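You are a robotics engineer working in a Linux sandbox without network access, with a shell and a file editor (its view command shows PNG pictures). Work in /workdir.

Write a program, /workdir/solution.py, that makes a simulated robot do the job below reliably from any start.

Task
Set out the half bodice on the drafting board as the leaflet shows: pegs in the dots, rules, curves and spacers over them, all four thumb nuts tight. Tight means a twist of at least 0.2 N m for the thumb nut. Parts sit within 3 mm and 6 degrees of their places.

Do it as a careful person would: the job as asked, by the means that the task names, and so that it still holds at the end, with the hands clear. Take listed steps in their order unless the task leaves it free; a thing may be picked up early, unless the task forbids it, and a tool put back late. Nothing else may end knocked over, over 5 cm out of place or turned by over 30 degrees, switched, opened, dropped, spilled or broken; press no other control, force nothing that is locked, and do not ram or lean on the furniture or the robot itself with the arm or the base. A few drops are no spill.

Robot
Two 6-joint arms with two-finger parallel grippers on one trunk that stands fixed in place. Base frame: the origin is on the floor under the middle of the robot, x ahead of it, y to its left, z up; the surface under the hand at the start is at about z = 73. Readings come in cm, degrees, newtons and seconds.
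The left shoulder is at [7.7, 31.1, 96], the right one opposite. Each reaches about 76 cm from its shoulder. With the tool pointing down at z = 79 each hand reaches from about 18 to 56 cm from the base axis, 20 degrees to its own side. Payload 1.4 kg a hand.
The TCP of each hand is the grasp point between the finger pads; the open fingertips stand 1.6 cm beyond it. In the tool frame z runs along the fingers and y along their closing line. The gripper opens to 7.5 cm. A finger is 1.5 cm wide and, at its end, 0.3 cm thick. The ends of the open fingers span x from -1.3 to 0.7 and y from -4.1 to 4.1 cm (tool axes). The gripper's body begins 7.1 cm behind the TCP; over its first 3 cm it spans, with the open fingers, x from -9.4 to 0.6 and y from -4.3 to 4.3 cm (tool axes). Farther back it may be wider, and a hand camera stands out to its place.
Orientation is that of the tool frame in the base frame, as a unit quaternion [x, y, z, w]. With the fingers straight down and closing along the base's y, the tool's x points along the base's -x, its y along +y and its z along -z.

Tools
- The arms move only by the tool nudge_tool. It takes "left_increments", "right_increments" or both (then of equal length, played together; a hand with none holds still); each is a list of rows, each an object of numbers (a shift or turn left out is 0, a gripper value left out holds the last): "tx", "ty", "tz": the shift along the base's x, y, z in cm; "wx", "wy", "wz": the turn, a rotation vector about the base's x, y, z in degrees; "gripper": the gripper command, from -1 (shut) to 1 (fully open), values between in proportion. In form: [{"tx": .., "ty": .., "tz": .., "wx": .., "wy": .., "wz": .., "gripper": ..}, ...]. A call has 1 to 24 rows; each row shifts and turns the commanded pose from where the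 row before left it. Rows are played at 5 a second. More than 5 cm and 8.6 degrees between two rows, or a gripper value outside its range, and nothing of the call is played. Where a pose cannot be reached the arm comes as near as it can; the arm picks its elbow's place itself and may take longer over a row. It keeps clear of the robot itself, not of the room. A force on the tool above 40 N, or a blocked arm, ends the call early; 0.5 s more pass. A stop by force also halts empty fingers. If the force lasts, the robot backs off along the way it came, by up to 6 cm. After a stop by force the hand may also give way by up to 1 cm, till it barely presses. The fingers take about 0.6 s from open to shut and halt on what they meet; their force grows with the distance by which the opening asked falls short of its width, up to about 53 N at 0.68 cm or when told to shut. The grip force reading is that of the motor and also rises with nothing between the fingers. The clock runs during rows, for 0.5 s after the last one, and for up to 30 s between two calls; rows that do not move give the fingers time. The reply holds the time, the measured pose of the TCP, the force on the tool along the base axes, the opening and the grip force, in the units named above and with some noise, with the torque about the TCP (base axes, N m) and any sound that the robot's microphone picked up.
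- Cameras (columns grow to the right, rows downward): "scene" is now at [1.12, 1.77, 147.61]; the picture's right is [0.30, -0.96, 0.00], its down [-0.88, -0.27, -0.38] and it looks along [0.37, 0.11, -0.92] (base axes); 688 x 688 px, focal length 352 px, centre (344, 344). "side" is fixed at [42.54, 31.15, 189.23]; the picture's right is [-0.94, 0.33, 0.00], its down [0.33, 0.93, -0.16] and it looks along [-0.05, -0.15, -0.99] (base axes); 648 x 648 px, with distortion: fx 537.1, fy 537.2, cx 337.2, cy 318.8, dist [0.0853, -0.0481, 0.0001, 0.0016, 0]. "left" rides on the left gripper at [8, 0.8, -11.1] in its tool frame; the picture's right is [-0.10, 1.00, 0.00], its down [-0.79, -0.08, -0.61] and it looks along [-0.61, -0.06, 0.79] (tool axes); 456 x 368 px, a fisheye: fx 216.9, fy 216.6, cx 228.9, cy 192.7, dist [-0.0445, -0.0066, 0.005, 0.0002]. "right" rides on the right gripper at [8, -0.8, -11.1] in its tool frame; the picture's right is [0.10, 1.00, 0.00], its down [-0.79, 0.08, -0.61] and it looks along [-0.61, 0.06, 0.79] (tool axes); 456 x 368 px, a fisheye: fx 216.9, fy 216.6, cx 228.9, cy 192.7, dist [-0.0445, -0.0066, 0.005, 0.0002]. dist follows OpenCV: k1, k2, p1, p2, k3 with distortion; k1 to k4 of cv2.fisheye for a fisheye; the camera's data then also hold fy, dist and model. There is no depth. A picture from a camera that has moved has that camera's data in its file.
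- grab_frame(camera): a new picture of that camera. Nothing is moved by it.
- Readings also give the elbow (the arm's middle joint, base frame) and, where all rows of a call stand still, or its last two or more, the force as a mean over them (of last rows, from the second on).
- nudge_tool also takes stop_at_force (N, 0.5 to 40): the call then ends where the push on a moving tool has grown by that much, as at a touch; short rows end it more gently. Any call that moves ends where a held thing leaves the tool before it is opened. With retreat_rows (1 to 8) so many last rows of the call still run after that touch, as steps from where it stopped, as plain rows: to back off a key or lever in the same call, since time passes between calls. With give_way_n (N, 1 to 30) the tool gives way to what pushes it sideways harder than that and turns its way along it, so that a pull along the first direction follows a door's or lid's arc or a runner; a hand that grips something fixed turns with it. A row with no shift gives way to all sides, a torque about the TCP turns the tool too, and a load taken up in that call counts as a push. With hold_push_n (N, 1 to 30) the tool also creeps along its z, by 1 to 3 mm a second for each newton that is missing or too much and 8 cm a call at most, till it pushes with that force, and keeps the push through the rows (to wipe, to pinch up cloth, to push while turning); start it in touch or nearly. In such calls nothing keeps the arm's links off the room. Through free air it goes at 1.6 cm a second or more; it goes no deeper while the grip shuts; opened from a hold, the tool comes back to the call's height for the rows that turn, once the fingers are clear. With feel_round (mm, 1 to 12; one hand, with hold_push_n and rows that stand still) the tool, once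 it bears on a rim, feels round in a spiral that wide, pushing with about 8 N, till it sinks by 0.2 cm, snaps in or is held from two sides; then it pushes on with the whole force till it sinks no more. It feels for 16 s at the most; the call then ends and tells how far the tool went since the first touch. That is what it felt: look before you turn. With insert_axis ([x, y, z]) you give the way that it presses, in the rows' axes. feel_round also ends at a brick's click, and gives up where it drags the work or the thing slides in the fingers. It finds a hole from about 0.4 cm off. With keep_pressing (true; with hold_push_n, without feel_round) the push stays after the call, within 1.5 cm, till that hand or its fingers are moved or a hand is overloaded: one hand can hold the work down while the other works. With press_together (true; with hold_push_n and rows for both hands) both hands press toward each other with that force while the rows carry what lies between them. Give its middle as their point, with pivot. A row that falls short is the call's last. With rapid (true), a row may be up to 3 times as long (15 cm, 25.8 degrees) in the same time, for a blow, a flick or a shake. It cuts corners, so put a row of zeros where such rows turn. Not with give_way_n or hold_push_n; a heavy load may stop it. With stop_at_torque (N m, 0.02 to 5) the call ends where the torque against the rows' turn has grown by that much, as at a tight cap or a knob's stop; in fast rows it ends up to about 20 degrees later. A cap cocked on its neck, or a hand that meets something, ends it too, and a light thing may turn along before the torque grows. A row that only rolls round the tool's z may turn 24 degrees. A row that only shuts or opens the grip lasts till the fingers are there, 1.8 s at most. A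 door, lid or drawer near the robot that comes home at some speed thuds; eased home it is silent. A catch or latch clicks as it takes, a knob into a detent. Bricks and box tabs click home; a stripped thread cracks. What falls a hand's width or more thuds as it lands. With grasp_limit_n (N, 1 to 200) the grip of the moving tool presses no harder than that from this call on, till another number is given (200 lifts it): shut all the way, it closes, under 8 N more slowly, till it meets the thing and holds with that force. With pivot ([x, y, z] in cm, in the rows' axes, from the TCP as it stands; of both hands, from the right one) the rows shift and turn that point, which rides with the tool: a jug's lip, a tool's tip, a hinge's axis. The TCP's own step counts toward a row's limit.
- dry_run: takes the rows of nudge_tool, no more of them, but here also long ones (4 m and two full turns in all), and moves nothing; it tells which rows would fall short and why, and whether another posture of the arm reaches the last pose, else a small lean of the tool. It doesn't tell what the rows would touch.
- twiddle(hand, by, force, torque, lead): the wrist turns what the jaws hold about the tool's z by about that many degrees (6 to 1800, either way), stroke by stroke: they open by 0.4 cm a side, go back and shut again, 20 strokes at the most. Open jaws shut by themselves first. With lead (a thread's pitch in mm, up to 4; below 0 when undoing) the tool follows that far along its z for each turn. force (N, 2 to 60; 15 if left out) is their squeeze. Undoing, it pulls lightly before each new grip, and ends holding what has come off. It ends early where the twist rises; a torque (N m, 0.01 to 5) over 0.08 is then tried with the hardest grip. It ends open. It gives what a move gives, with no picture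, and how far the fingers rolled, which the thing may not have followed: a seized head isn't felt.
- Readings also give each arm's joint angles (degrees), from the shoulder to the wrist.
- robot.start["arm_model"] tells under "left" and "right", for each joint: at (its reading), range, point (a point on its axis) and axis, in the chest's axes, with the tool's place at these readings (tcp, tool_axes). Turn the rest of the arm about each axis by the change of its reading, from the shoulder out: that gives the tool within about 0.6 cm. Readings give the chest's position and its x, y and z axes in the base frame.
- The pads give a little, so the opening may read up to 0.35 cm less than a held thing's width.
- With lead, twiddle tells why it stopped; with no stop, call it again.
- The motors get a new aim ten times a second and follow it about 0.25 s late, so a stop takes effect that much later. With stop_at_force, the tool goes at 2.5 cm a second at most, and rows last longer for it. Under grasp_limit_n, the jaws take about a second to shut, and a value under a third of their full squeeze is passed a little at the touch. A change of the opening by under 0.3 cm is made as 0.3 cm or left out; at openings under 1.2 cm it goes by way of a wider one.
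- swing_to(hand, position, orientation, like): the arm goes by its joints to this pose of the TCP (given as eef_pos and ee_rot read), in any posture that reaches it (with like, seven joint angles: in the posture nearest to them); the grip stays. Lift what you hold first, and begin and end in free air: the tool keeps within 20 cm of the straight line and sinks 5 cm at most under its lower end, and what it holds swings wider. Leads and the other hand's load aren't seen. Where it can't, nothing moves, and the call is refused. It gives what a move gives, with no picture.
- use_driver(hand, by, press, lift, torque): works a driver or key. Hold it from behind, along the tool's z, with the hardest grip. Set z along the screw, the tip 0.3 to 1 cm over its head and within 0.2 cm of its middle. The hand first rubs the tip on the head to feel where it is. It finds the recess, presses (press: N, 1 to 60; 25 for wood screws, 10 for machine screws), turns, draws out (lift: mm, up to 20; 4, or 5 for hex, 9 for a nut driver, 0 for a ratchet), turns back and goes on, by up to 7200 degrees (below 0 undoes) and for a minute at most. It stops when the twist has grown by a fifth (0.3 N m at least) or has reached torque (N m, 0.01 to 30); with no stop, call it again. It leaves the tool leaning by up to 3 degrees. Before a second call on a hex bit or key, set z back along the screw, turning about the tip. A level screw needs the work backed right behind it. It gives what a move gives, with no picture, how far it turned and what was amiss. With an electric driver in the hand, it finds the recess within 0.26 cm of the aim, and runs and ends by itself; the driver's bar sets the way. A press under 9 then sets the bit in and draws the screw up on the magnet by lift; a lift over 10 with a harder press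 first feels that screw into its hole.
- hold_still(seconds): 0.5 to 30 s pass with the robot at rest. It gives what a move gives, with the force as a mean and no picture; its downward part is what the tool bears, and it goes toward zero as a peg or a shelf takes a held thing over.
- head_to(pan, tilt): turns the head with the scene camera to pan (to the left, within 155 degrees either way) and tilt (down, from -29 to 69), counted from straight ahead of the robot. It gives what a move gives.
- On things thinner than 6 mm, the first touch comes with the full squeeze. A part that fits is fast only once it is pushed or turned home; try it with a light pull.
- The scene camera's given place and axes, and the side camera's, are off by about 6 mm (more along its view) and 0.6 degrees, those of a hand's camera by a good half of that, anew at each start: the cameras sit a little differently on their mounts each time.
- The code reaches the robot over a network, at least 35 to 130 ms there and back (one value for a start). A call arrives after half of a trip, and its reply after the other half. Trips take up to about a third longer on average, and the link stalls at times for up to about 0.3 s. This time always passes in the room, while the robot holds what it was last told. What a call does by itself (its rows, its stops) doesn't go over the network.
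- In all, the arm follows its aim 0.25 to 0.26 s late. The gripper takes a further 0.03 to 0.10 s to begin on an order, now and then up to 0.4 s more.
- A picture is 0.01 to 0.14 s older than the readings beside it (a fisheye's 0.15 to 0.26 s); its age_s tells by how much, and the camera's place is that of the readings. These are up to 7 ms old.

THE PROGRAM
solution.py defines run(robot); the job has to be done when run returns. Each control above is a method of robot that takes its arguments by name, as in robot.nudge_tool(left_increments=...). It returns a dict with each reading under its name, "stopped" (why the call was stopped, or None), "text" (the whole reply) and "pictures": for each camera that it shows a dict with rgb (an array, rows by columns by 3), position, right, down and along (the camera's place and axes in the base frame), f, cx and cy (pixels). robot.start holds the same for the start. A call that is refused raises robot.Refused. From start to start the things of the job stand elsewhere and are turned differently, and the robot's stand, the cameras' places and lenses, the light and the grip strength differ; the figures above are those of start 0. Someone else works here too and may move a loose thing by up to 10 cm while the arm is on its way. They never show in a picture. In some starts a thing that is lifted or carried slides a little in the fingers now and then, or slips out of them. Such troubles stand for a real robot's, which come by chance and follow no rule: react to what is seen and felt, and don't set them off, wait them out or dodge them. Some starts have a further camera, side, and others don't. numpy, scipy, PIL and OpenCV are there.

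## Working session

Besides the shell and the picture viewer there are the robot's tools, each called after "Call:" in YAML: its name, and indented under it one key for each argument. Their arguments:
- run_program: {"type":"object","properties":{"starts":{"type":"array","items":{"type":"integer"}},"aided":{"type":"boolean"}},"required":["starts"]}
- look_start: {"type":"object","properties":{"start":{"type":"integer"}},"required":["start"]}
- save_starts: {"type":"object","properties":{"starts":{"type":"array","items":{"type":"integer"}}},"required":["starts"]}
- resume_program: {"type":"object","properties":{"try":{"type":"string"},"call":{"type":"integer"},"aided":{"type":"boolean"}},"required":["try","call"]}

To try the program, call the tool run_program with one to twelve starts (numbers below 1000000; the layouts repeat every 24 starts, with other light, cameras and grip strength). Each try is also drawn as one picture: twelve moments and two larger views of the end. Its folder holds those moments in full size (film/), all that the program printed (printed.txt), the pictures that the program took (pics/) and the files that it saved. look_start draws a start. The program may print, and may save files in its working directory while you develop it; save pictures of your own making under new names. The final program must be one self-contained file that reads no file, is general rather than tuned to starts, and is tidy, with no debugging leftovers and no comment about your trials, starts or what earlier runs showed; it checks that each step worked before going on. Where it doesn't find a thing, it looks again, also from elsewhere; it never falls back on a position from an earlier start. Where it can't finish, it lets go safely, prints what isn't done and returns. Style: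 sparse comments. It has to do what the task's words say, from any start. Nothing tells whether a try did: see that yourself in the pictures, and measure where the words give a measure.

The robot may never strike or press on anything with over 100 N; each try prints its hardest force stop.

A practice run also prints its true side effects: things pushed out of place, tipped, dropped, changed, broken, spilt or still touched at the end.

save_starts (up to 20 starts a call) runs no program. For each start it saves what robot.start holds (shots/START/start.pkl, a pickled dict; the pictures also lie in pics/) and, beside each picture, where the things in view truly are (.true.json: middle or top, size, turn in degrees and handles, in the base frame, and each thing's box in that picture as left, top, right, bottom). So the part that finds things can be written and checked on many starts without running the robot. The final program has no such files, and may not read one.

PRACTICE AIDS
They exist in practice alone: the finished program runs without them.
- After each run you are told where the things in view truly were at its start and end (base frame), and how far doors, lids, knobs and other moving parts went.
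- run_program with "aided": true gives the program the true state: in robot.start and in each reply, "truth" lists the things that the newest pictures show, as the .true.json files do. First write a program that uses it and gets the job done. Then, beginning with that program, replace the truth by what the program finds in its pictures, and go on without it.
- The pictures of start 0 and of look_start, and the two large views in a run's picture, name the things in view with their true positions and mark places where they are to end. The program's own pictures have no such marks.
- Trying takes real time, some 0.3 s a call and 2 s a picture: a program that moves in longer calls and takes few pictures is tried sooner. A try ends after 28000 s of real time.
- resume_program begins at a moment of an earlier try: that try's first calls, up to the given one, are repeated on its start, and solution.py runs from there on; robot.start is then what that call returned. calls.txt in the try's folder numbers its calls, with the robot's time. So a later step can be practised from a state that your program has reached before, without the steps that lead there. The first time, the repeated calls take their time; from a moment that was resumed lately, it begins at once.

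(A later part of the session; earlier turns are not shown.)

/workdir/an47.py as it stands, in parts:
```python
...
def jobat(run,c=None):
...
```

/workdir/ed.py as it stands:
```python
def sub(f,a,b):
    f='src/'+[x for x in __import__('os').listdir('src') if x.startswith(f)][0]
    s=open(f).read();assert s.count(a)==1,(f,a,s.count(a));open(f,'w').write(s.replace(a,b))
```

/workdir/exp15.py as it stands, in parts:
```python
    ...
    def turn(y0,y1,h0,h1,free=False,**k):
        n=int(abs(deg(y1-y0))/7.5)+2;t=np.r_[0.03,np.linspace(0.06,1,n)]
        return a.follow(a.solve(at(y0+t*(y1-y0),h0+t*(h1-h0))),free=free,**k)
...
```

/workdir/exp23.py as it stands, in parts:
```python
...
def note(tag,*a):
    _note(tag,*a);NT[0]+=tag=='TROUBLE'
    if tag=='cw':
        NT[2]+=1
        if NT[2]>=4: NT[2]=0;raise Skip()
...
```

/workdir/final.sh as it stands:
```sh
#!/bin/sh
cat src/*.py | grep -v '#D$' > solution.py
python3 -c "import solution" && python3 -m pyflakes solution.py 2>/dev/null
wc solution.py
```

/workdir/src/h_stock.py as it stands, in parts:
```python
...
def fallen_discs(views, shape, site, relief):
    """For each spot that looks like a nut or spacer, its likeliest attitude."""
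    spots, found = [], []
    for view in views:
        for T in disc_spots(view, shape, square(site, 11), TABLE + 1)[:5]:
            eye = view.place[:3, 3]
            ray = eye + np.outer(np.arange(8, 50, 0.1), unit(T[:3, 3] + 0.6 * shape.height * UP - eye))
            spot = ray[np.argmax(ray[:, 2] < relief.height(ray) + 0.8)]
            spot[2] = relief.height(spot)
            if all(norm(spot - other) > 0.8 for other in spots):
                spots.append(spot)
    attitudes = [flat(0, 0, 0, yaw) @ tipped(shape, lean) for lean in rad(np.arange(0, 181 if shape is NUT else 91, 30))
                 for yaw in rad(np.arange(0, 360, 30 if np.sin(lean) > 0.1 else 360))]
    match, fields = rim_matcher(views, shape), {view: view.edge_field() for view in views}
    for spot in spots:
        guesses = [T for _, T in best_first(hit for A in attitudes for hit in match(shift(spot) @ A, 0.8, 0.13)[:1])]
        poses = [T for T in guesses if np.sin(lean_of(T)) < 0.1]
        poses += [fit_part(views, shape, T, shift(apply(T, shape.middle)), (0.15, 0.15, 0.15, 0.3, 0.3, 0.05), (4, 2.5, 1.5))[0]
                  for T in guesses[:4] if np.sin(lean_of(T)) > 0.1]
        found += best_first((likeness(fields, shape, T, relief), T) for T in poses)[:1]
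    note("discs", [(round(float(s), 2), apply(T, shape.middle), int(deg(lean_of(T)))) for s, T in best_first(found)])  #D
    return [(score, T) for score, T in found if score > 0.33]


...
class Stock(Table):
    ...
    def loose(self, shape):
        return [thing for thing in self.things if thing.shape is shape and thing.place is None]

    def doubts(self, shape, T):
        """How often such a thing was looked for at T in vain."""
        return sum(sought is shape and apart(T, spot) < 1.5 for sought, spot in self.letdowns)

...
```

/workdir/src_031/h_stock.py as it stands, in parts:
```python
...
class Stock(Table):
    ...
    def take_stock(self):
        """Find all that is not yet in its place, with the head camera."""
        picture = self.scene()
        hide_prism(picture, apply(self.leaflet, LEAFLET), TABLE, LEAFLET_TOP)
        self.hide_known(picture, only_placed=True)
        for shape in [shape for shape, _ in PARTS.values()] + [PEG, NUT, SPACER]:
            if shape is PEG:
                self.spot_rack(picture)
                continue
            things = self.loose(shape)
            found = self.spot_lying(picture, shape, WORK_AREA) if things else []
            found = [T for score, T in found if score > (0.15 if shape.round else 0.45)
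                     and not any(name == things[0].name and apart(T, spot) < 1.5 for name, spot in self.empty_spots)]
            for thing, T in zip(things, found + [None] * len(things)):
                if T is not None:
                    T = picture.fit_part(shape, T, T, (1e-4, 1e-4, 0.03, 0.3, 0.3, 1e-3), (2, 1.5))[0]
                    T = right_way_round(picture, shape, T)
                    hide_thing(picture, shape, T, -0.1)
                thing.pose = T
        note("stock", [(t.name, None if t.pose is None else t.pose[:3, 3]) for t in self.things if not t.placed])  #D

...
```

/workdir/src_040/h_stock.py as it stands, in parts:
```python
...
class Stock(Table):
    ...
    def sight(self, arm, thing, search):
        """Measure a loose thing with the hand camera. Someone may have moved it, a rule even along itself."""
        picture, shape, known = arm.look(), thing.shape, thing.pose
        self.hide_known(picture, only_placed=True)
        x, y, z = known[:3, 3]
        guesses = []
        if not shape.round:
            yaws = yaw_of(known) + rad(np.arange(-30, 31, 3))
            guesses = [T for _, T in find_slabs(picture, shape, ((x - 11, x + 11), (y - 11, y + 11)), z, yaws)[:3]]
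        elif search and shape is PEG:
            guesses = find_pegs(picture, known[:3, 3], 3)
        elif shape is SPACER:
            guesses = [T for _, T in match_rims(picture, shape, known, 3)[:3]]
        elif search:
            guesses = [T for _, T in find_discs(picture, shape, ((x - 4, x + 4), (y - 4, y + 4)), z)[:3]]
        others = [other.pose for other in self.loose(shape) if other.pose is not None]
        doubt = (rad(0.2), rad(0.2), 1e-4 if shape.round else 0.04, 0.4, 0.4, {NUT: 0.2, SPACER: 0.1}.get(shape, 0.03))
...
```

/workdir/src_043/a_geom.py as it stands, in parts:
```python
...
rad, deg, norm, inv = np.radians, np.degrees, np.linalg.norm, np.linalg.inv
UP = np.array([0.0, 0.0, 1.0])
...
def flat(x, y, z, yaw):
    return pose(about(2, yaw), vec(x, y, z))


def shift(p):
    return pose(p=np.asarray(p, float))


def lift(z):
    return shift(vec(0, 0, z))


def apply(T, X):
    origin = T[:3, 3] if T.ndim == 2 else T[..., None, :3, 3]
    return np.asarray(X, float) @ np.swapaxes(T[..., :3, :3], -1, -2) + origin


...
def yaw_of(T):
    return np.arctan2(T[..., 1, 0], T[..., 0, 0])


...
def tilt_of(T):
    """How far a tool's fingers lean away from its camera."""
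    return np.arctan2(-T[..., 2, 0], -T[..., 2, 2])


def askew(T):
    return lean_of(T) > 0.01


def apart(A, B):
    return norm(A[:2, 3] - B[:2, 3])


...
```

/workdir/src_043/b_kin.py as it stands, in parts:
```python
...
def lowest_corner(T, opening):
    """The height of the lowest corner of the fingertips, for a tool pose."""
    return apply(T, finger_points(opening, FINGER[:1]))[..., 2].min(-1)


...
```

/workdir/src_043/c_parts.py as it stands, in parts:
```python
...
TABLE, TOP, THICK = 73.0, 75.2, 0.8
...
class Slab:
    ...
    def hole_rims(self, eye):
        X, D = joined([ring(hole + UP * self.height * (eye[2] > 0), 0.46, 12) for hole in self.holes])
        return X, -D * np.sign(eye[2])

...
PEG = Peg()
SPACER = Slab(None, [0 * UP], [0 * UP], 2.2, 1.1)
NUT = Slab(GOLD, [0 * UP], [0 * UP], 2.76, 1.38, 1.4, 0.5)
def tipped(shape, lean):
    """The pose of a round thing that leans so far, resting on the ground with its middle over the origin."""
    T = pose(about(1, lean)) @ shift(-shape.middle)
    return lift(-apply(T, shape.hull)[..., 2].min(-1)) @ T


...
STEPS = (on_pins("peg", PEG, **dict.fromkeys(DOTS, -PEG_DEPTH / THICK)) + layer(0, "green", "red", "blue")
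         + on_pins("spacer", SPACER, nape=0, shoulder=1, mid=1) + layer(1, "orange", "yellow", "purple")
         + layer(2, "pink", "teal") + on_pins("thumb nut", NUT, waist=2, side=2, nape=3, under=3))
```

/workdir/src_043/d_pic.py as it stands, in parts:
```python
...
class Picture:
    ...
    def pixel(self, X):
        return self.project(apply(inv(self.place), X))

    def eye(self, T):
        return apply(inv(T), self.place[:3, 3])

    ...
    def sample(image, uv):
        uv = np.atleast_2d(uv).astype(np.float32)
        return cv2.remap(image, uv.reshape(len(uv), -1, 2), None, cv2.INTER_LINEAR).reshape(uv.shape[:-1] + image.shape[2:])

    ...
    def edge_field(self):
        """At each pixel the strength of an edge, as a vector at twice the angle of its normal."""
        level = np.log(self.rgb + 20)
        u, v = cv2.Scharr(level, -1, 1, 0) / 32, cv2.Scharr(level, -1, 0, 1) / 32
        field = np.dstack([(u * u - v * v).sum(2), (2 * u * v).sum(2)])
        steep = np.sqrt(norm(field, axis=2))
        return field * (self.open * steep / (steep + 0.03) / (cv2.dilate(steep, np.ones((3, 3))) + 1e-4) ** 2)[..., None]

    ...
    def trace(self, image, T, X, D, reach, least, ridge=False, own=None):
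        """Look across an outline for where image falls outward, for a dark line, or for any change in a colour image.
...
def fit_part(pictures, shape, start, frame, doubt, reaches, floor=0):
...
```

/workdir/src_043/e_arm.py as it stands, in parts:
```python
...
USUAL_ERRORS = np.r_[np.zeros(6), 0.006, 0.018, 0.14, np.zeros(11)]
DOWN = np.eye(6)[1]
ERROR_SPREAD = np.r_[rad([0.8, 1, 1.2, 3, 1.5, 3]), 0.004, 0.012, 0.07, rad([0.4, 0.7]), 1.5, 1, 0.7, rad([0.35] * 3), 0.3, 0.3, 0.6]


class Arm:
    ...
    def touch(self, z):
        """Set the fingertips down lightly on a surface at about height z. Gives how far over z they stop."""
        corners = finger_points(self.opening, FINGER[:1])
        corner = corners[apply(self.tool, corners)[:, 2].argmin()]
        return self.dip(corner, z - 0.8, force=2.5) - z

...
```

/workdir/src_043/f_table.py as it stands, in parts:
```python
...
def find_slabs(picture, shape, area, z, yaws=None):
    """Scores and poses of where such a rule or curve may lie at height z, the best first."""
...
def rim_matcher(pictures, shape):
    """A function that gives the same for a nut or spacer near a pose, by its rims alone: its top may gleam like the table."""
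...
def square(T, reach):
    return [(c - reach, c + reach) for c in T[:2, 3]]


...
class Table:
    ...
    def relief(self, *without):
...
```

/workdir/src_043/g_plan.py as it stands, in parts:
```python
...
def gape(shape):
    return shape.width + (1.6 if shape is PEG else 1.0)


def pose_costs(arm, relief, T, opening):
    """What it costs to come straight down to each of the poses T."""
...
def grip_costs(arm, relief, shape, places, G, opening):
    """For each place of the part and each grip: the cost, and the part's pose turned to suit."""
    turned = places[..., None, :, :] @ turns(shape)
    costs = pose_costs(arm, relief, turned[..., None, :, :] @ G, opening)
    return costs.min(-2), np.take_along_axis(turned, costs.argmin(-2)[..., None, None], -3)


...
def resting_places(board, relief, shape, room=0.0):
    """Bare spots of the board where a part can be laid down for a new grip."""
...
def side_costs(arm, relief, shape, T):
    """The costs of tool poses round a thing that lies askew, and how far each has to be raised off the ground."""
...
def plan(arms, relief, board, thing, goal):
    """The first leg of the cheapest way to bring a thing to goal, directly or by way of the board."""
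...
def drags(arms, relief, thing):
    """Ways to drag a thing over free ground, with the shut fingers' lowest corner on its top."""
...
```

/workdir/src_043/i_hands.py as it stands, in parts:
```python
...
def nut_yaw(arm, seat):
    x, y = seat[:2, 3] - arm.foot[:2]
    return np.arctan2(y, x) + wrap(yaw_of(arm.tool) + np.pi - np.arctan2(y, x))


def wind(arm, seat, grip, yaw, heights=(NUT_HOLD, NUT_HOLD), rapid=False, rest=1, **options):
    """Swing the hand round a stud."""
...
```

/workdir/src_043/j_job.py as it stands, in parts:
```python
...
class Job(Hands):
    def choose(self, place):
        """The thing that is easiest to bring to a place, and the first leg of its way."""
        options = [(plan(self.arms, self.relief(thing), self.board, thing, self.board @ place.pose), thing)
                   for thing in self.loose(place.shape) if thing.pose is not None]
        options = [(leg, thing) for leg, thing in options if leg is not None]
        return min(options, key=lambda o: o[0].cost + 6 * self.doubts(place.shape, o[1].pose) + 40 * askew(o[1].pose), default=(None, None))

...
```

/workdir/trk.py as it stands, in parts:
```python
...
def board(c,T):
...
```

```bash
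cd /workdir && python3 - <<'E'
from ed import sub
sub('i','''        over = arm.touch(lowest_corner(T, 0))
        note("drag", over, way,''','''        arm.touch(lowest_corner(T, 0))
        note("drag", way,''')
sub('i','''            T, share, count = fit_part([picture], shape, goal, goal, doubt, (4, 2.5, 1.5), TOP)
''','''            share = fit_part([picture], shape, goal, goal, doubt, (4, 2.5, 1.5), TOP)[1]
            T, _, count = fit_part([picture], shape, goal, goal, doubt, (4, 2.5, 1.5), TOP)  #D
''')
E
./final.sh; awk 'length>125{print FILENAME":"FNR": "length": "$0}' src/*.py | grep -v '#D$'
```

```text
  2251  14424 111265 solution.py
src/c_parts.py:63: 127:         self.hull = np.vstack([self.outline + height * UP, self.outline + collar * UP, self.outline * (0.55 if collar else 1)])
src/d_pic.py:253: 144:         holes = [] if shape is PEG else [picture.trace(picture.rgb, T, *shape.hole_rims(eye), min(reach, 2 if shape is SPACER else 3), (12, 0))]
src/e_arm.py:6: 133: ERROR_SPREAD = np.r_[rad([0.8, 1, 1.2, 3, 1.5, 3]), 0.004, 0.012, 0.07, rad([0.4, 0.7]), 1.5, 1, 0.7, rad([0.35] * 3), 0.3, 0.3, 0.6]
src/e_arm.py:92: 130:         """Play joint aims; with regrip the jaws open that wide for them and shut again. False if the robot stopped on the way."""
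src/e_arm.py:175: 127:         """Mend the misses by the wrist. A joint sticks under a small step, so it backs off and lands anew till it is right."""
src/f_table.py:49: 126:         """What it costs to have the hand, and its camera, at each of the poses T; infinite where it would touch something."""
src/f_table.py:88: 126:     """A function that gives the same for a nut or spacer near a pose, by its rims alone: its top may gleam like the table."""
src/g_plan.py:129: 126:     costs[usable] = pose_costs(arm, relief, (lift(rise) @ T)[usable], gape(shape)) + ((deg(tilt_of(T[usable])) - 5) / 30) ** 2
src/g_plan.py:134: 133:     """Ways to turn a round thing about the jaws' closing line and lay it on the board: upright, or on its side for a second turn."""
src/g_plan.py:145: 126:             penalty += np.min([side_costs(arm, relief, shape, ends @ steep)[0] for arm in arms] + [0 * ends[:, 0, 0] + 30], 0)
src/g_plan.py:215: 129:     onward = np.min([own[k] + grip_costs(arm, relief, shape, shift(ways) @ level, G[k], gape(shape))[0] for arm in arms], (0, 2))
src/g_plan.py:236: 134:         if len(chosen) < 8 and all(norm(G[k, :3, 3] - G[j, :3, 3]) / 2 + norm(G[k, :3, :3] - G[j, :3, :3]) * 2.5 > 1 for j in chosen):
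src/h_stock.py:23: 126:         level = picture.sample(picture.grey, picture.pixel(spots)) / (picture.sample(picture.grey, picture.pixel(beside)) + 1)
src/h_stock.py:42: 137:     guesses = [T for view in views for z in (TABLE, TABLE + 1.4, TOP + 0.6) for _, T in find_slabs(view, shape, square(site, 11), z)[:1]]
src/h_stock.py:71: 127:     """How well the edges and the colour of a nut or spacer at T show in the views, each of which may be off by some pixels."""
src/h_stock.py:79: 128:             scores = np.sum(view.sample(field, uv + slips[:, None]) * np.c_[n[:, 0] ** 2 - n[:, 1] ** 2, 2 * n.prod(1)], (1, 2))
src/h_stock.py:104: 128:         poses += [fit_part(views, shape, T, shift(apply(T, shape.middle)), (0.15, 0.15, 0.15, 0.3, 0.3, 0.05), (4, 2.5, 1.5))[0]
src/h_stock.py:134: 128:         if not buried and all(norm(apply(T, shape.middle) - apply(other, shape.middle)) > 0.8 * shape.width for other in poses):
src/h_stock.py:226: 126:             costs, total, chosen = pose_costs(arm, relief, T, 7.5) + (tilt / 0.4) ** 2 + far / 3 + 2 * cramped, arm.parked, []
src/h_stock.py:260: 129:         near = [thing for thing in self.loose(shape) if thing.pose is not None and apart(thing.pose, T) < 2 and shape is not PEG]
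src/h_stock.py:285: 134:             guesses = [T for _, T in find_slabs(picture, shape, square(known, 11), z, yaw_of(known) + rad(np.arange(-30, 31, 3)))[:3]]
src/i_hands.py:114: 135:         """A peg is loose in the rack, so its tip may hang to one side. Brass behind it lengthens it, so it is seen from two places."""
src/i_hands.py:279: 129:         wind(arm, seat, inv(held), yaws[-1] if len(yaws) else nut_yaw(arm, seat) - 0.5, (height - 0.5, height - 0.8), free=False)
src/i_hands.py:323: 147:             if not any(wind(arm, seat, grip, yaws[0], rapid=True, rest=2, free=thing.turned < rad(500), regrip=gape(NUT) + 0.5) for _ in range(2)):
src/i_hands.py:345: 143:         costs, ends = grip_costs(arm, relief, thing.shape, resting_places(self.board, relief, thing.shape), inv(held)[None], gape(thing.shape))
src/j_job.py:9: 140:         return min(options, key=lambda o: o[0].cost + 6 * self.doubts(place.shape, o[1].pose) + 40 * askew(o[1].pose), default=(None, None))
```

```bash
cd /workdir && python3 - <<'E'
from ed import sub
sub('c','''        self.hull = np.vstack([self.outline + height * UP, self.outline + collar * UP, self.outline * (0.55 if collar else 1)])''',
'''        foot = self.outline * (0.55 if collar else 1)
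        self.hull = np.vstack([self.outline + height * UP, self.outline + collar * UP, foot])''')
sub('d','''        holes = [] if shape is PEG else [picture.trace(picture.rgb, T, *shape.hole_rims(eye), min(reach, 2 if shape is SPACER else 3), (12, 0))]''',
'''        near = min(reach, 2 if shape is SPACER else 3)
        holes = [] if shape is PEG else [picture.trace(picture.rgb, T, *shape.hole_rims(eye), near, (12, 0))]''')
sub('e','''ERROR_SPREAD = np.r_[rad([0.8, 1, 1.2, 3, 1.5, 3]), 0.004, 0.012, 0.07, rad([0.4, 0.7]), 1.5, 1, 0.7, rad([0.35] * 3), 0.3, 0.3, 0.6]''',
'''ERROR_SPREAD = np.r_[rad([0.8, 1, 1.2, 3, 1.5, 3]), 0.004, 0.012, 0.07, rad([0.4, 0.7]), 1.5, 1, 0.7,
                     rad([0.35] * 3), 0.3, 0.3, 0.6]''')
sub('e','''DOWN = np.eye(6)[1]
ERROR_SPREAD = np.r_[rad([0.8, 1, 1.2, 3, 1.5, 3]), 0.004, 0.012, 0.07, rad([0.4, 0.7]), 1.5, 1, 0.7,
                     rad([0.35] * 3), 0.3, 0.3, 0.6]''','''ERROR_SPREAD = np.r_[rad([0.8, 1, 1.2, 3, 1.5, 3]), 0.004, 0.012, 0.07, rad([0.4, 0.7]), 1.5, 1, 0.7,
                     rad([0.35] * 3), 0.3, 0.3, 0.6]
DOWN = np.eye(6)[1]''')
sub('e','''"""Play joint aims; with regrip the jaws open that wide for them and shut again. False if the robot stopped on the way."""''','''"""Play joint aims; with regrip the jaws open that wide meanwhile. False if the robot stopped on the way."""''')
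sub('e','''"""Mend the misses by the wrist. A joint sticks under a small step, so it backs off and lands anew till it is right."""''','''"""Mend the misses by the wrist. A joint sticks under a small step, so it backs off and lands anew."""''')
sub('f','''"""What it costs to have the hand, and its camera, at each of the poses T; infinite where it would touch something."""''','''"""What it costs to have the hand and its camera at each of the poses T; infinite where they would touch."""''')
sub('f','''"""A function that gives the same for a nut or spacer near a pose, by its rims alone: its top may gleam like the table."""''','''"""A function that scores a nut or spacer near a pose by its rims alone: its top may gleam like the table."""''')
sub('g','''    costs[usable] = pose_costs(arm, relief, (lift(rise) @ T)[usable], gape(shape)) + ((deg(tilt_of(T[usable])) - 5) / 30) ** 2
    return costs, rise''','''    costs[usable] = pose_costs(arm, relief, (lift(rise) @ T)[usable], gape(shape))
    return costs + ((deg(tilt_of(T)) - 5) / 30) ** 2, rise''')
sub('g','''"""Ways to turn a round thing about the jaws' closing line and lay it on the board: upright, or on its side for a second turn."""''','''"""Ways to turn a round thing about the jaws' closing line and lay it down: upright, or ready for a second turn."""''')
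sub('g','''            penalty += np.min([side_costs(arm, relief, shape, ends @ steep)[0] for arm in arms] + [0 * ends[:, 0, 0] + 30], 0)''',
'''            penalty += np.min([side_costs(arm, relief, shape, ends @ steep)[0] for arm in arms], 0).clip(max=30)''')
sub('g','''    onward = np.min([own[k] + grip_costs(arm, relief, shape, shift(ways) @ level, G[k], gape(shape))[0] for arm in arms], (0, 2))''',
'''    ends = shift(ways) @ level
    onward = np.min([own[k] + grip_costs(arm, relief, shape, ends, G[k], gape(shape))[0] for arm in arms], (0, 2))''')
sub('g','''        if len(chosen) < 8 and all(norm(G[k, :3, 3] - G[j, :3, 3]) / 2 + norm(G[k, :3, :3] - G[j, :3, :3]) * 2.5 > 1 for j in chosen):''',
'''        if len(chosen) < 8 and all(norm(D[:3, 3]) / 2 + norm(D[:3, :3]) * 2.5 > 1 for D in G[chosen] - G[k]):''')
sub('h','''        level = picture.sample(picture.grey, picture.pixel(spots)) / (picture.sample(picture.grey, picture.pixel(beside)) + 1)
        here, there = level.mean(1)''','''        hole, rule = (picture.sample(picture.grey, picture.pixel(X)) for X in (spots, beside))
        here, there = (hole / (rule + 1)).mean(1)''')
sub('h','''hole, rule = (picture.sample(picture.grey, picture.pixel(X)) for X in (spots, beside))
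        here, there = (hole / (rule + 1)).mean(1)''','''hole, face = (picture.sample(picture.grey, picture.pixel(X)) for X in (spots, beside))
        here, there = (hole / (face + 1)).mean(1)''')
sub('h','''    guesses = [T for view in views for z in (TABLE, TABLE + 1.4, TOP + 0.6) for _, T in find_slabs(view, shape, square(site, 11), z)[:1]]''',
'''    guesses = [T for view in views for z in (TABLE, TABLE + 1.4, TOP + 0.6)
               for _, T in find_slabs(view, shape, square(site, 11), z)[:1]]''')
sub('h','''"""How well the edges and the colour of a nut or spacer at T show in the views, each of which may be off by some pixels."""''','''"""How well the edges and the colour of a nut or spacer at T show in the views; each may be off by some pixels."""''')
sub('h','''            scores = np.sum(view.sample(field, uv + slips[:, None]) * np.c_[n[:, 0] ** 2 - n[:, 1] ** 2, 2 * n.prod(1)], (1, 2))''',
'''            doubled = np.c_[n[:, 0] ** 2 - n[:, 1] ** 2, 2 * n.prod(1)]
            scores = np.sum(view.sample(field, uv + slips[:, None]) * doubled, (1, 2))''')
sub('h','''    match, fields = rim_matcher(views, shape), {view: view.edge_field() for view in views}
''','''    match, fields = rim_matcher(views, shape), {view: view.edge_field() for view in views}
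    doubt = (0.15, 0.15, 0.15, 0.3, 0.3, 0.05)
''')
sub('h','''shift(apply(T, shape.middle)), (0.15, 0.15, 0.15, 0.3, 0.3, 0.05), (4, 2.5, 1.5))[0]''','''shift(apply(T, shape.middle)), doubt, (4, 2.5, 1.5))[0]''')
sub('h','''        if not buried and all(norm(apply(T, shape.middle) - apply(other, shape.middle)) > 0.8 * shape.width for other in poses):''',
'''        if not buried and all(norm(apply(T - other, shape.middle)) > 0.8 * shape.width for other in poses):''')
sub('h','''            costs, total, chosen = pose_costs(arm, relief, T, 7.5) + (tilt / 0.4) ** 2 + far / 3 + 2 * cramped, arm.parked, []''',
'''            costs = pose_costs(arm, relief, T, 7.5) + (tilt / 0.4) ** 2 + far / 3 + 2 * cramped
            total, chosen = arm.parked, []''')
sub('h','''        near = [thing for thing in self.loose(shape) if thing.pose is not None and apart(thing.pose, T) < 2 and shape is not PEG]
        for thing in (near + [thing for thing in self.loose(shape) if thing.pose is None])[:1]:''','''        things = self.loose(shape)
        near = [thing for thing in things if thing.pose is not None and apart(thing.pose, T) < 2 and shape is not PEG]
        for thing in (near + [thing for thing in things if thing.pose is None])[:1]:''')
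sub('h','''            guesses = [T for _, T in find_slabs(picture, shape, square(known, 11), z, yaw_of(known) + rad(np.arange(-30, 31, 3)))[:3]]''',
'''            yaws = yaw_of(known) + rad(np.arange(-30, 31, 3))
            guesses = [T for _, T in find_slabs(picture, shape, square(known, 11), z, yaws)[:3]]''')
sub('i','''"""A peg is loose in the rack, so its tip may hang to one side. Brass behind it lengthens it, so it is seen from two places."""''','''"""Measure how far a held peg's tip hangs to one side. Brass behind it lengthens it, hence two pictures."""''')
sub('i','''        wind(arm, seat, inv(held), yaws[-1] if len(yaws) else nut_yaw(arm, seat) - 0.5, (height - 0.5, height - 0.8), free=False)''',
'''        last = yaws[-1] if len(yaws) else nut_yaw(arm, seat) - 0.5
        wind(arm, seat, inv(held), last, (height - 0.5, height - 0.8), free=False)''')
sub('i','''            if not any(wind(arm, seat, grip, yaws[0], rapid=True, rest=2, free=thing.turned < rad(500), regrip=gape(NUT) + 0.5) for _ in range(2)):''',
'''            back = dict(rapid=True, rest=2, free=thing.turned < rad(500), regrip=gape(NUT) + 0.5)
            if not any(wind(arm, seat, grip, yaws[0], **back) for _ in range(2)):''')
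sub('i','''        costs, ends = grip_costs(arm, relief, thing.shape, resting_places(self.board, relief, thing.shape), inv(held)[None], gape(thing.shape))''',
'''        places = resting_places(self.board, relief, thing.shape)
        costs, ends = grip_costs(arm, relief, thing.shape, places, inv(held)[None], gape(thing.shape))''')
sub('j','''        options = [(leg, thing) for leg, thing in options if leg is not None]
        return min(options, key=lambda o: o[0].cost + 6 * self.doubts(place.shape, o[1].pose) + 40 * askew(o[1].pose), default=(None, None))''',
'''        rated = [(leg.cost + 6 * self.doubts(place.shape, thing.pose) + 40 * askew(thing.pose), leg, thing)
                 for leg, thing in options if leg is not None]
        return min(rated, key=lambda option: option[0])[1:] if rated else (None, None)''')
E
./final.sh; awk 'length>125{print FILENAME":"FNR": "length": "$0}' src/*.py | grep -v '#D$'; cat an47.py | head -40; cat an58.py | head -30
```

```text
  2265  14421 111386 solution.py
# disc detection margins in head pictures
from vn import *
import dev,sys
dev.note=lambda *a:0
SHP={**{n:s for n,(s,_) in PARTS.items()},'peg':PEG,'nut':NUT,'spacer':SPACER}
def jobat(run,c=None):
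    C=pickle.load(open(f'runs/{run}/cks.pkl','rb'))
    if c is None: c=[k for k,v in C.items() if any(t['pose'] is not None for t in v['things'])][0]
    d=C[c];j=Job.__new__(Job);j.__dict__.update(d['job']);j.things=[];j.arms=[];j.letdowns=[]
    for t in d['things']:
        x=Thing(t['name'],SHP[t['name']]);x.__dict__.update(t);x.place=None if x.place is None else STEPS[x.place];j.things.append(x)
    for a in d['arms']:
        x=Arm.__new__(Arm);x.astray=False;x.__dict__.update(a);x.load=None;j.arms.append(x)
    return j,c
class FR:
    def __init__(s,f): s.f=f
    def grab_frame(s,camera): return {'pictures':{camera:loadpic(s.f)}}
def stockpic(j,f):
    j.robot=FR(f);j.park_all=lambda:0;p=j.scene()
    hide_prism(p,apply(j.leaflet,LEAFLET),TABLE,LEAFLET_TOP)
    for t in j.things:
        if t.pose is not None and not t.shape.round or t.place is not None: hide_thing(p,t.shape,t.pose,-0.1 if t.place is None else .3)
    if j.rack is not None: hide_prism(p,apply(j.rack,RACK*(1,.8,1)),TABLE+1,RACK_TOP+1.5)
    hide_prism(p,apply(j.board,BOARD),TOP-.5,TOP)
    return p
if __name__=='__main__':
  out=[]
  for run in sorted(os.path.basename(r) for r in glob.glob('runs/03[134]_*')):
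    try: j,c=jobat(run);P=pics(run)
    except Exception as e: continue
    f=[P[k] for k in P if k<=c and 'scene' in P[k]][-1];p=stockpic(j,f)
    s=''
    for shape,n in ((NUT,4),(SPACER,3)):
        F=dev.find_discs(p,shape,WORK_AREA,TABLE)
        s+=' | '+' '.join('%.2f'%x for x,_ in F[:n])+' ; '+' '.join('%.2f(%.0f,%.0f)'%(x,*T[:2,3]) for x,T in F[n:n+1]).ljust(14)
        for x,T in F[:n]:
            hide_thing(p,shape,T,-.1)
            if T[1,3]<-35 or T[1,3]>62 or T[0,3]<25: s+='?(%.0f,%.0f)'%tuple(T[:2,3])
    print(run[2:].replace('_start','/'),s,flush=True)
from an56 import *
def nt(tag,*a):
    if tag in('discs','fits','hull'): print('      ',tag,str([x for x in a[0] if x[0]>0.2] if tag=='discs' else a).replace('array','')[:200])
dev.note=nt
for run,m,j,V,shape,site,tr in rounds(sys.argv[1],sys.argv[2].split(',')):
    print(run,m,[(t['centre'],t['tilt']) for t in tr if shape is not PEG or t['tilt']>3 or t['centre'][2]==75.3])
    for T in find_fallen(V,shape,site,j.relief(*j.loose(shape))): print('   ',apply(T,shape.middle),int(deg(lean_of(T))))
```

```bash
cd /workdir && head -20 dev.py; cat an56.py | head -30; cat > an67.py <<'E'
from an47 import *
import time
j,c=jobat('044_start98')
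rng=np.random.default_rng(0)
for shape,lean in ((PEG,90),(NUT,180),(SPACER,90),(NUT,0)):
    t=j.loose(shape)[0]
    t.pose=j.board@flat(3,1,0,0.6)@tipped(shape,rad(lean))
    leg=plan(j.arms,j.relief(t),j.board,t,j.board@[p for p in STEPS if p.shape is shape][0].pose)
    print(t.name,leg.kind,round(leg.cost,3),leg.arm.hand)
for p in STEPS[5:8]+STEPS[11:16]:
    leg,t=j.choose(p);print(t.name,leg.kind,round(leg.cost,3),leg.arm.hand)
t=j.things[3]
print([round(l.cost,3) for l in drags(j.arms,j.relief(t),t)])
E
python3 an67.py; mv src src_new; cp -r src_043 src; python3 an67.py; rm -r src; mv src_new src; python3 an58.py 044 orange 2>&1 | tail -20
```

```text
import pickle,json,glob,time,types,os,sys
exec(''.join(open(f).read() for f in sorted(glob.glob('/workdir/src/*.py'))))
np.set_printoptions(precision=2,suppress=True,linewidth=200)
def loadpic(f):
    d=json.load(open(f[:-4]+'.json'));d['rgb']=cv2.imread(f)[...,::-1];return d
def truth(st):
    T={}
    for f in glob.glob(f'/workdir/shots/{st%24}/pics/*.true.json'):
        for t in json.load(open(f))['things']:T[t['name'],tuple(t['centre'])]=t
    return list(T.values())
def startof(st): return pickle.load(open(f'/workdir/shots/{st}/start.pkl','rb'))
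def save(n,a): cv2.imwrite(n,np.clip(a,0,255).astype(np.uint8)[...,::-1])
def tile(ims,cols):
    H=max(a.shape[0] for a in ims);W=max(a.shape[1] for a in ims)
    ims=[cv2.copyMakeBorder(a,0,H-a.shape[0],0,W-a.shape[1],0) for a in ims]
    while len(ims)%cols: ims.append(np.zeros_like(ims[0]))
    return np.vstack([np.hstack(ims[i:i+cols]) for i in range(0,len(ims),cols)])
def canvas(p,k=2): return cv2.resize(p.rgb,None,fx=k,fy=k,interpolation=cv2.INTER_CUBIC)
def dots(im,uv,k=2,col=(255,0,0),r=1):
    for u in np.reshape(uv,(-1,2)): cv2.circle(im,tuple(int(round(x)) for x in (u+.5)*k-.5),r,col,-1)
# offline harness for look_round
from an47 import *
def rounds(pat,name=None):
    for run in sorted(os.path.basename(r) for r in glob.glob(f'runs/{pat}')):
        try: G,N,TR=pickle.load(open(f'runs/{run}/notes.pkl','rb'))
        except Exception: continue
        P=pics(run);views=[]
        for tag,m,place,op,nm,T in N:
            if tag=='round': views.append((m,place,op))
            elif tag=='site':
                vs,views=views,[]
                if name and nm not in name: continue
                j,_=jobat(run,m);V=[]
                for n,pl,o in vs:
                    p=Picture(loadpic(P[n]));p.place=pl;p.open=cv2.imdecode(o,0);p.number=n;V.append(p)
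                tr={tuple(t['centre']):t for n,_,_ in vs for t in TR.get(n,[]) if nm in t['name']}
                yield run,m,j,V,SHP[nm],place,list(tr.values())
def crop(p,shape,T,r=30,k=4,mark=True):
    u,v=np.rint(p.pixel(apply(T,shape.middle))).astype(int)
    im=canvas(p,k);im*=230/np.percentile(p.rgb,98)
    if mark: dots(im,p.pixel(apply(T,shape.silhouette(p.eye(T))[0])),k,(255,0,0),1)
    im=cv2.copyMakeBorder(im,400,400,400,400,0);u,v=np.clip(u,-50,500)*k+400,np.clip(v,-50,400)*k+400
    return im[v-r*k:v+r*k,u-r*k:u+r*k].copy()
if __name__=='__main__':
    for run,m,j,V,shape,site,tr in rounds(sys.argv[1],sys.argv[2].split(',')):
        print(run,m,site[:3,3],[(t['centre'],t['tilt']) for t in tr])
        rel=j.relief(*j.loose(shape))
        for guesses in fallen_discs(V,shape,site,rel):
            fits=[fit_part(V,shape,T,shift(apply(T,shape.middle)),(0.15,0.15,0.15,0.3,0.3,0.05),(4,2.5,1.5)) for T in guesses]
            fits.sort(key=lambda f:-f[2])
peg relay 7.824 left
nut relay 47.787 left
spacer relay 6.179 left
nut seat 6.522 left
green seat 0.781 right
red seat 1.977 left
blue seat 1.009 left
orange seat 1.41 left
yellow seat 0.714 left
purple seat 7.198 left
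pink seat 3.886 right
teal relay 7.254 right
[np.float64(0.82), np.float64(inf)]
peg relay 7.824 left
nut relay 47.787 left
spacer relay 6.179 left
nut seat 6.522 left
green seat 0.781 right
red seat 1.977 left
blue seat 1.009 left
orange seat 1.41 left
yellow seat 0.714 left
purple seat 7.198 left
pink seat 3.886 right
teal relay 7.254 right
[np.float64(0.82), np.float64(inf)]
```

```bash
cd /workdir && python3 an58.py '04*' orange,teal,pink,purple,red,green,blue,yellow 2>&1 | grep -v fits | tail -40; cp -r src src_045; ./final.sh
```

```text
043_start75 260 []
043_start75 272 []
043_start75 281 []
043_start75 290 []
043_start75 299 []
043_start75 311 []
043_start75 323 []
043_start75 336 []
043_start75 345 []
043_start75 357 []
043_start75 367 []
043_start75 379 []
043_start75 390 []
043_start75 402 []
043_start75 412 []
    [ 41.71 -41.42  73.4 ] 0
043_start88 214 []
043_start88 225 []
043_start88 235 []
043_start88 245 []
043_start88 255 []
043_start88 266 []
043_start88 279 []
043_start88 291 []
043_start88 301 []
    [35.36 41.28 73.4 ] 0
044_start103 517 [([41.8, 70.0, 73.4], 0)]
    [42.35 70.15 73.4 ] 0
044_start103 528 [([41.8, 70.0, 73.4], 0)]
    [41.85 70.4  73.4 ] 0
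044_start103 559 [([35.1, 22.2, 75.6], 0)]
    [35.21 22.26 75.6 ] 0
044_start103 569 [([35.1, 22.2, 75.6], 0)]
    [35.2 22.3 75.6] 0
044_start103 584 [([35.1, 22.2, 75.6], 0)]
    [35.25 22.27 75.6 ] 0
044_start103 612 [([35.1, 4.3, 75.6], 0)]
    [35.04  4.28 75.6 ] 0
044_start99 734 [([38.7, -24.2, 73.4], 0)]
    [ 38.79 -24.27  73.4 ] 0
  2265  14421 111386 solution.py
```

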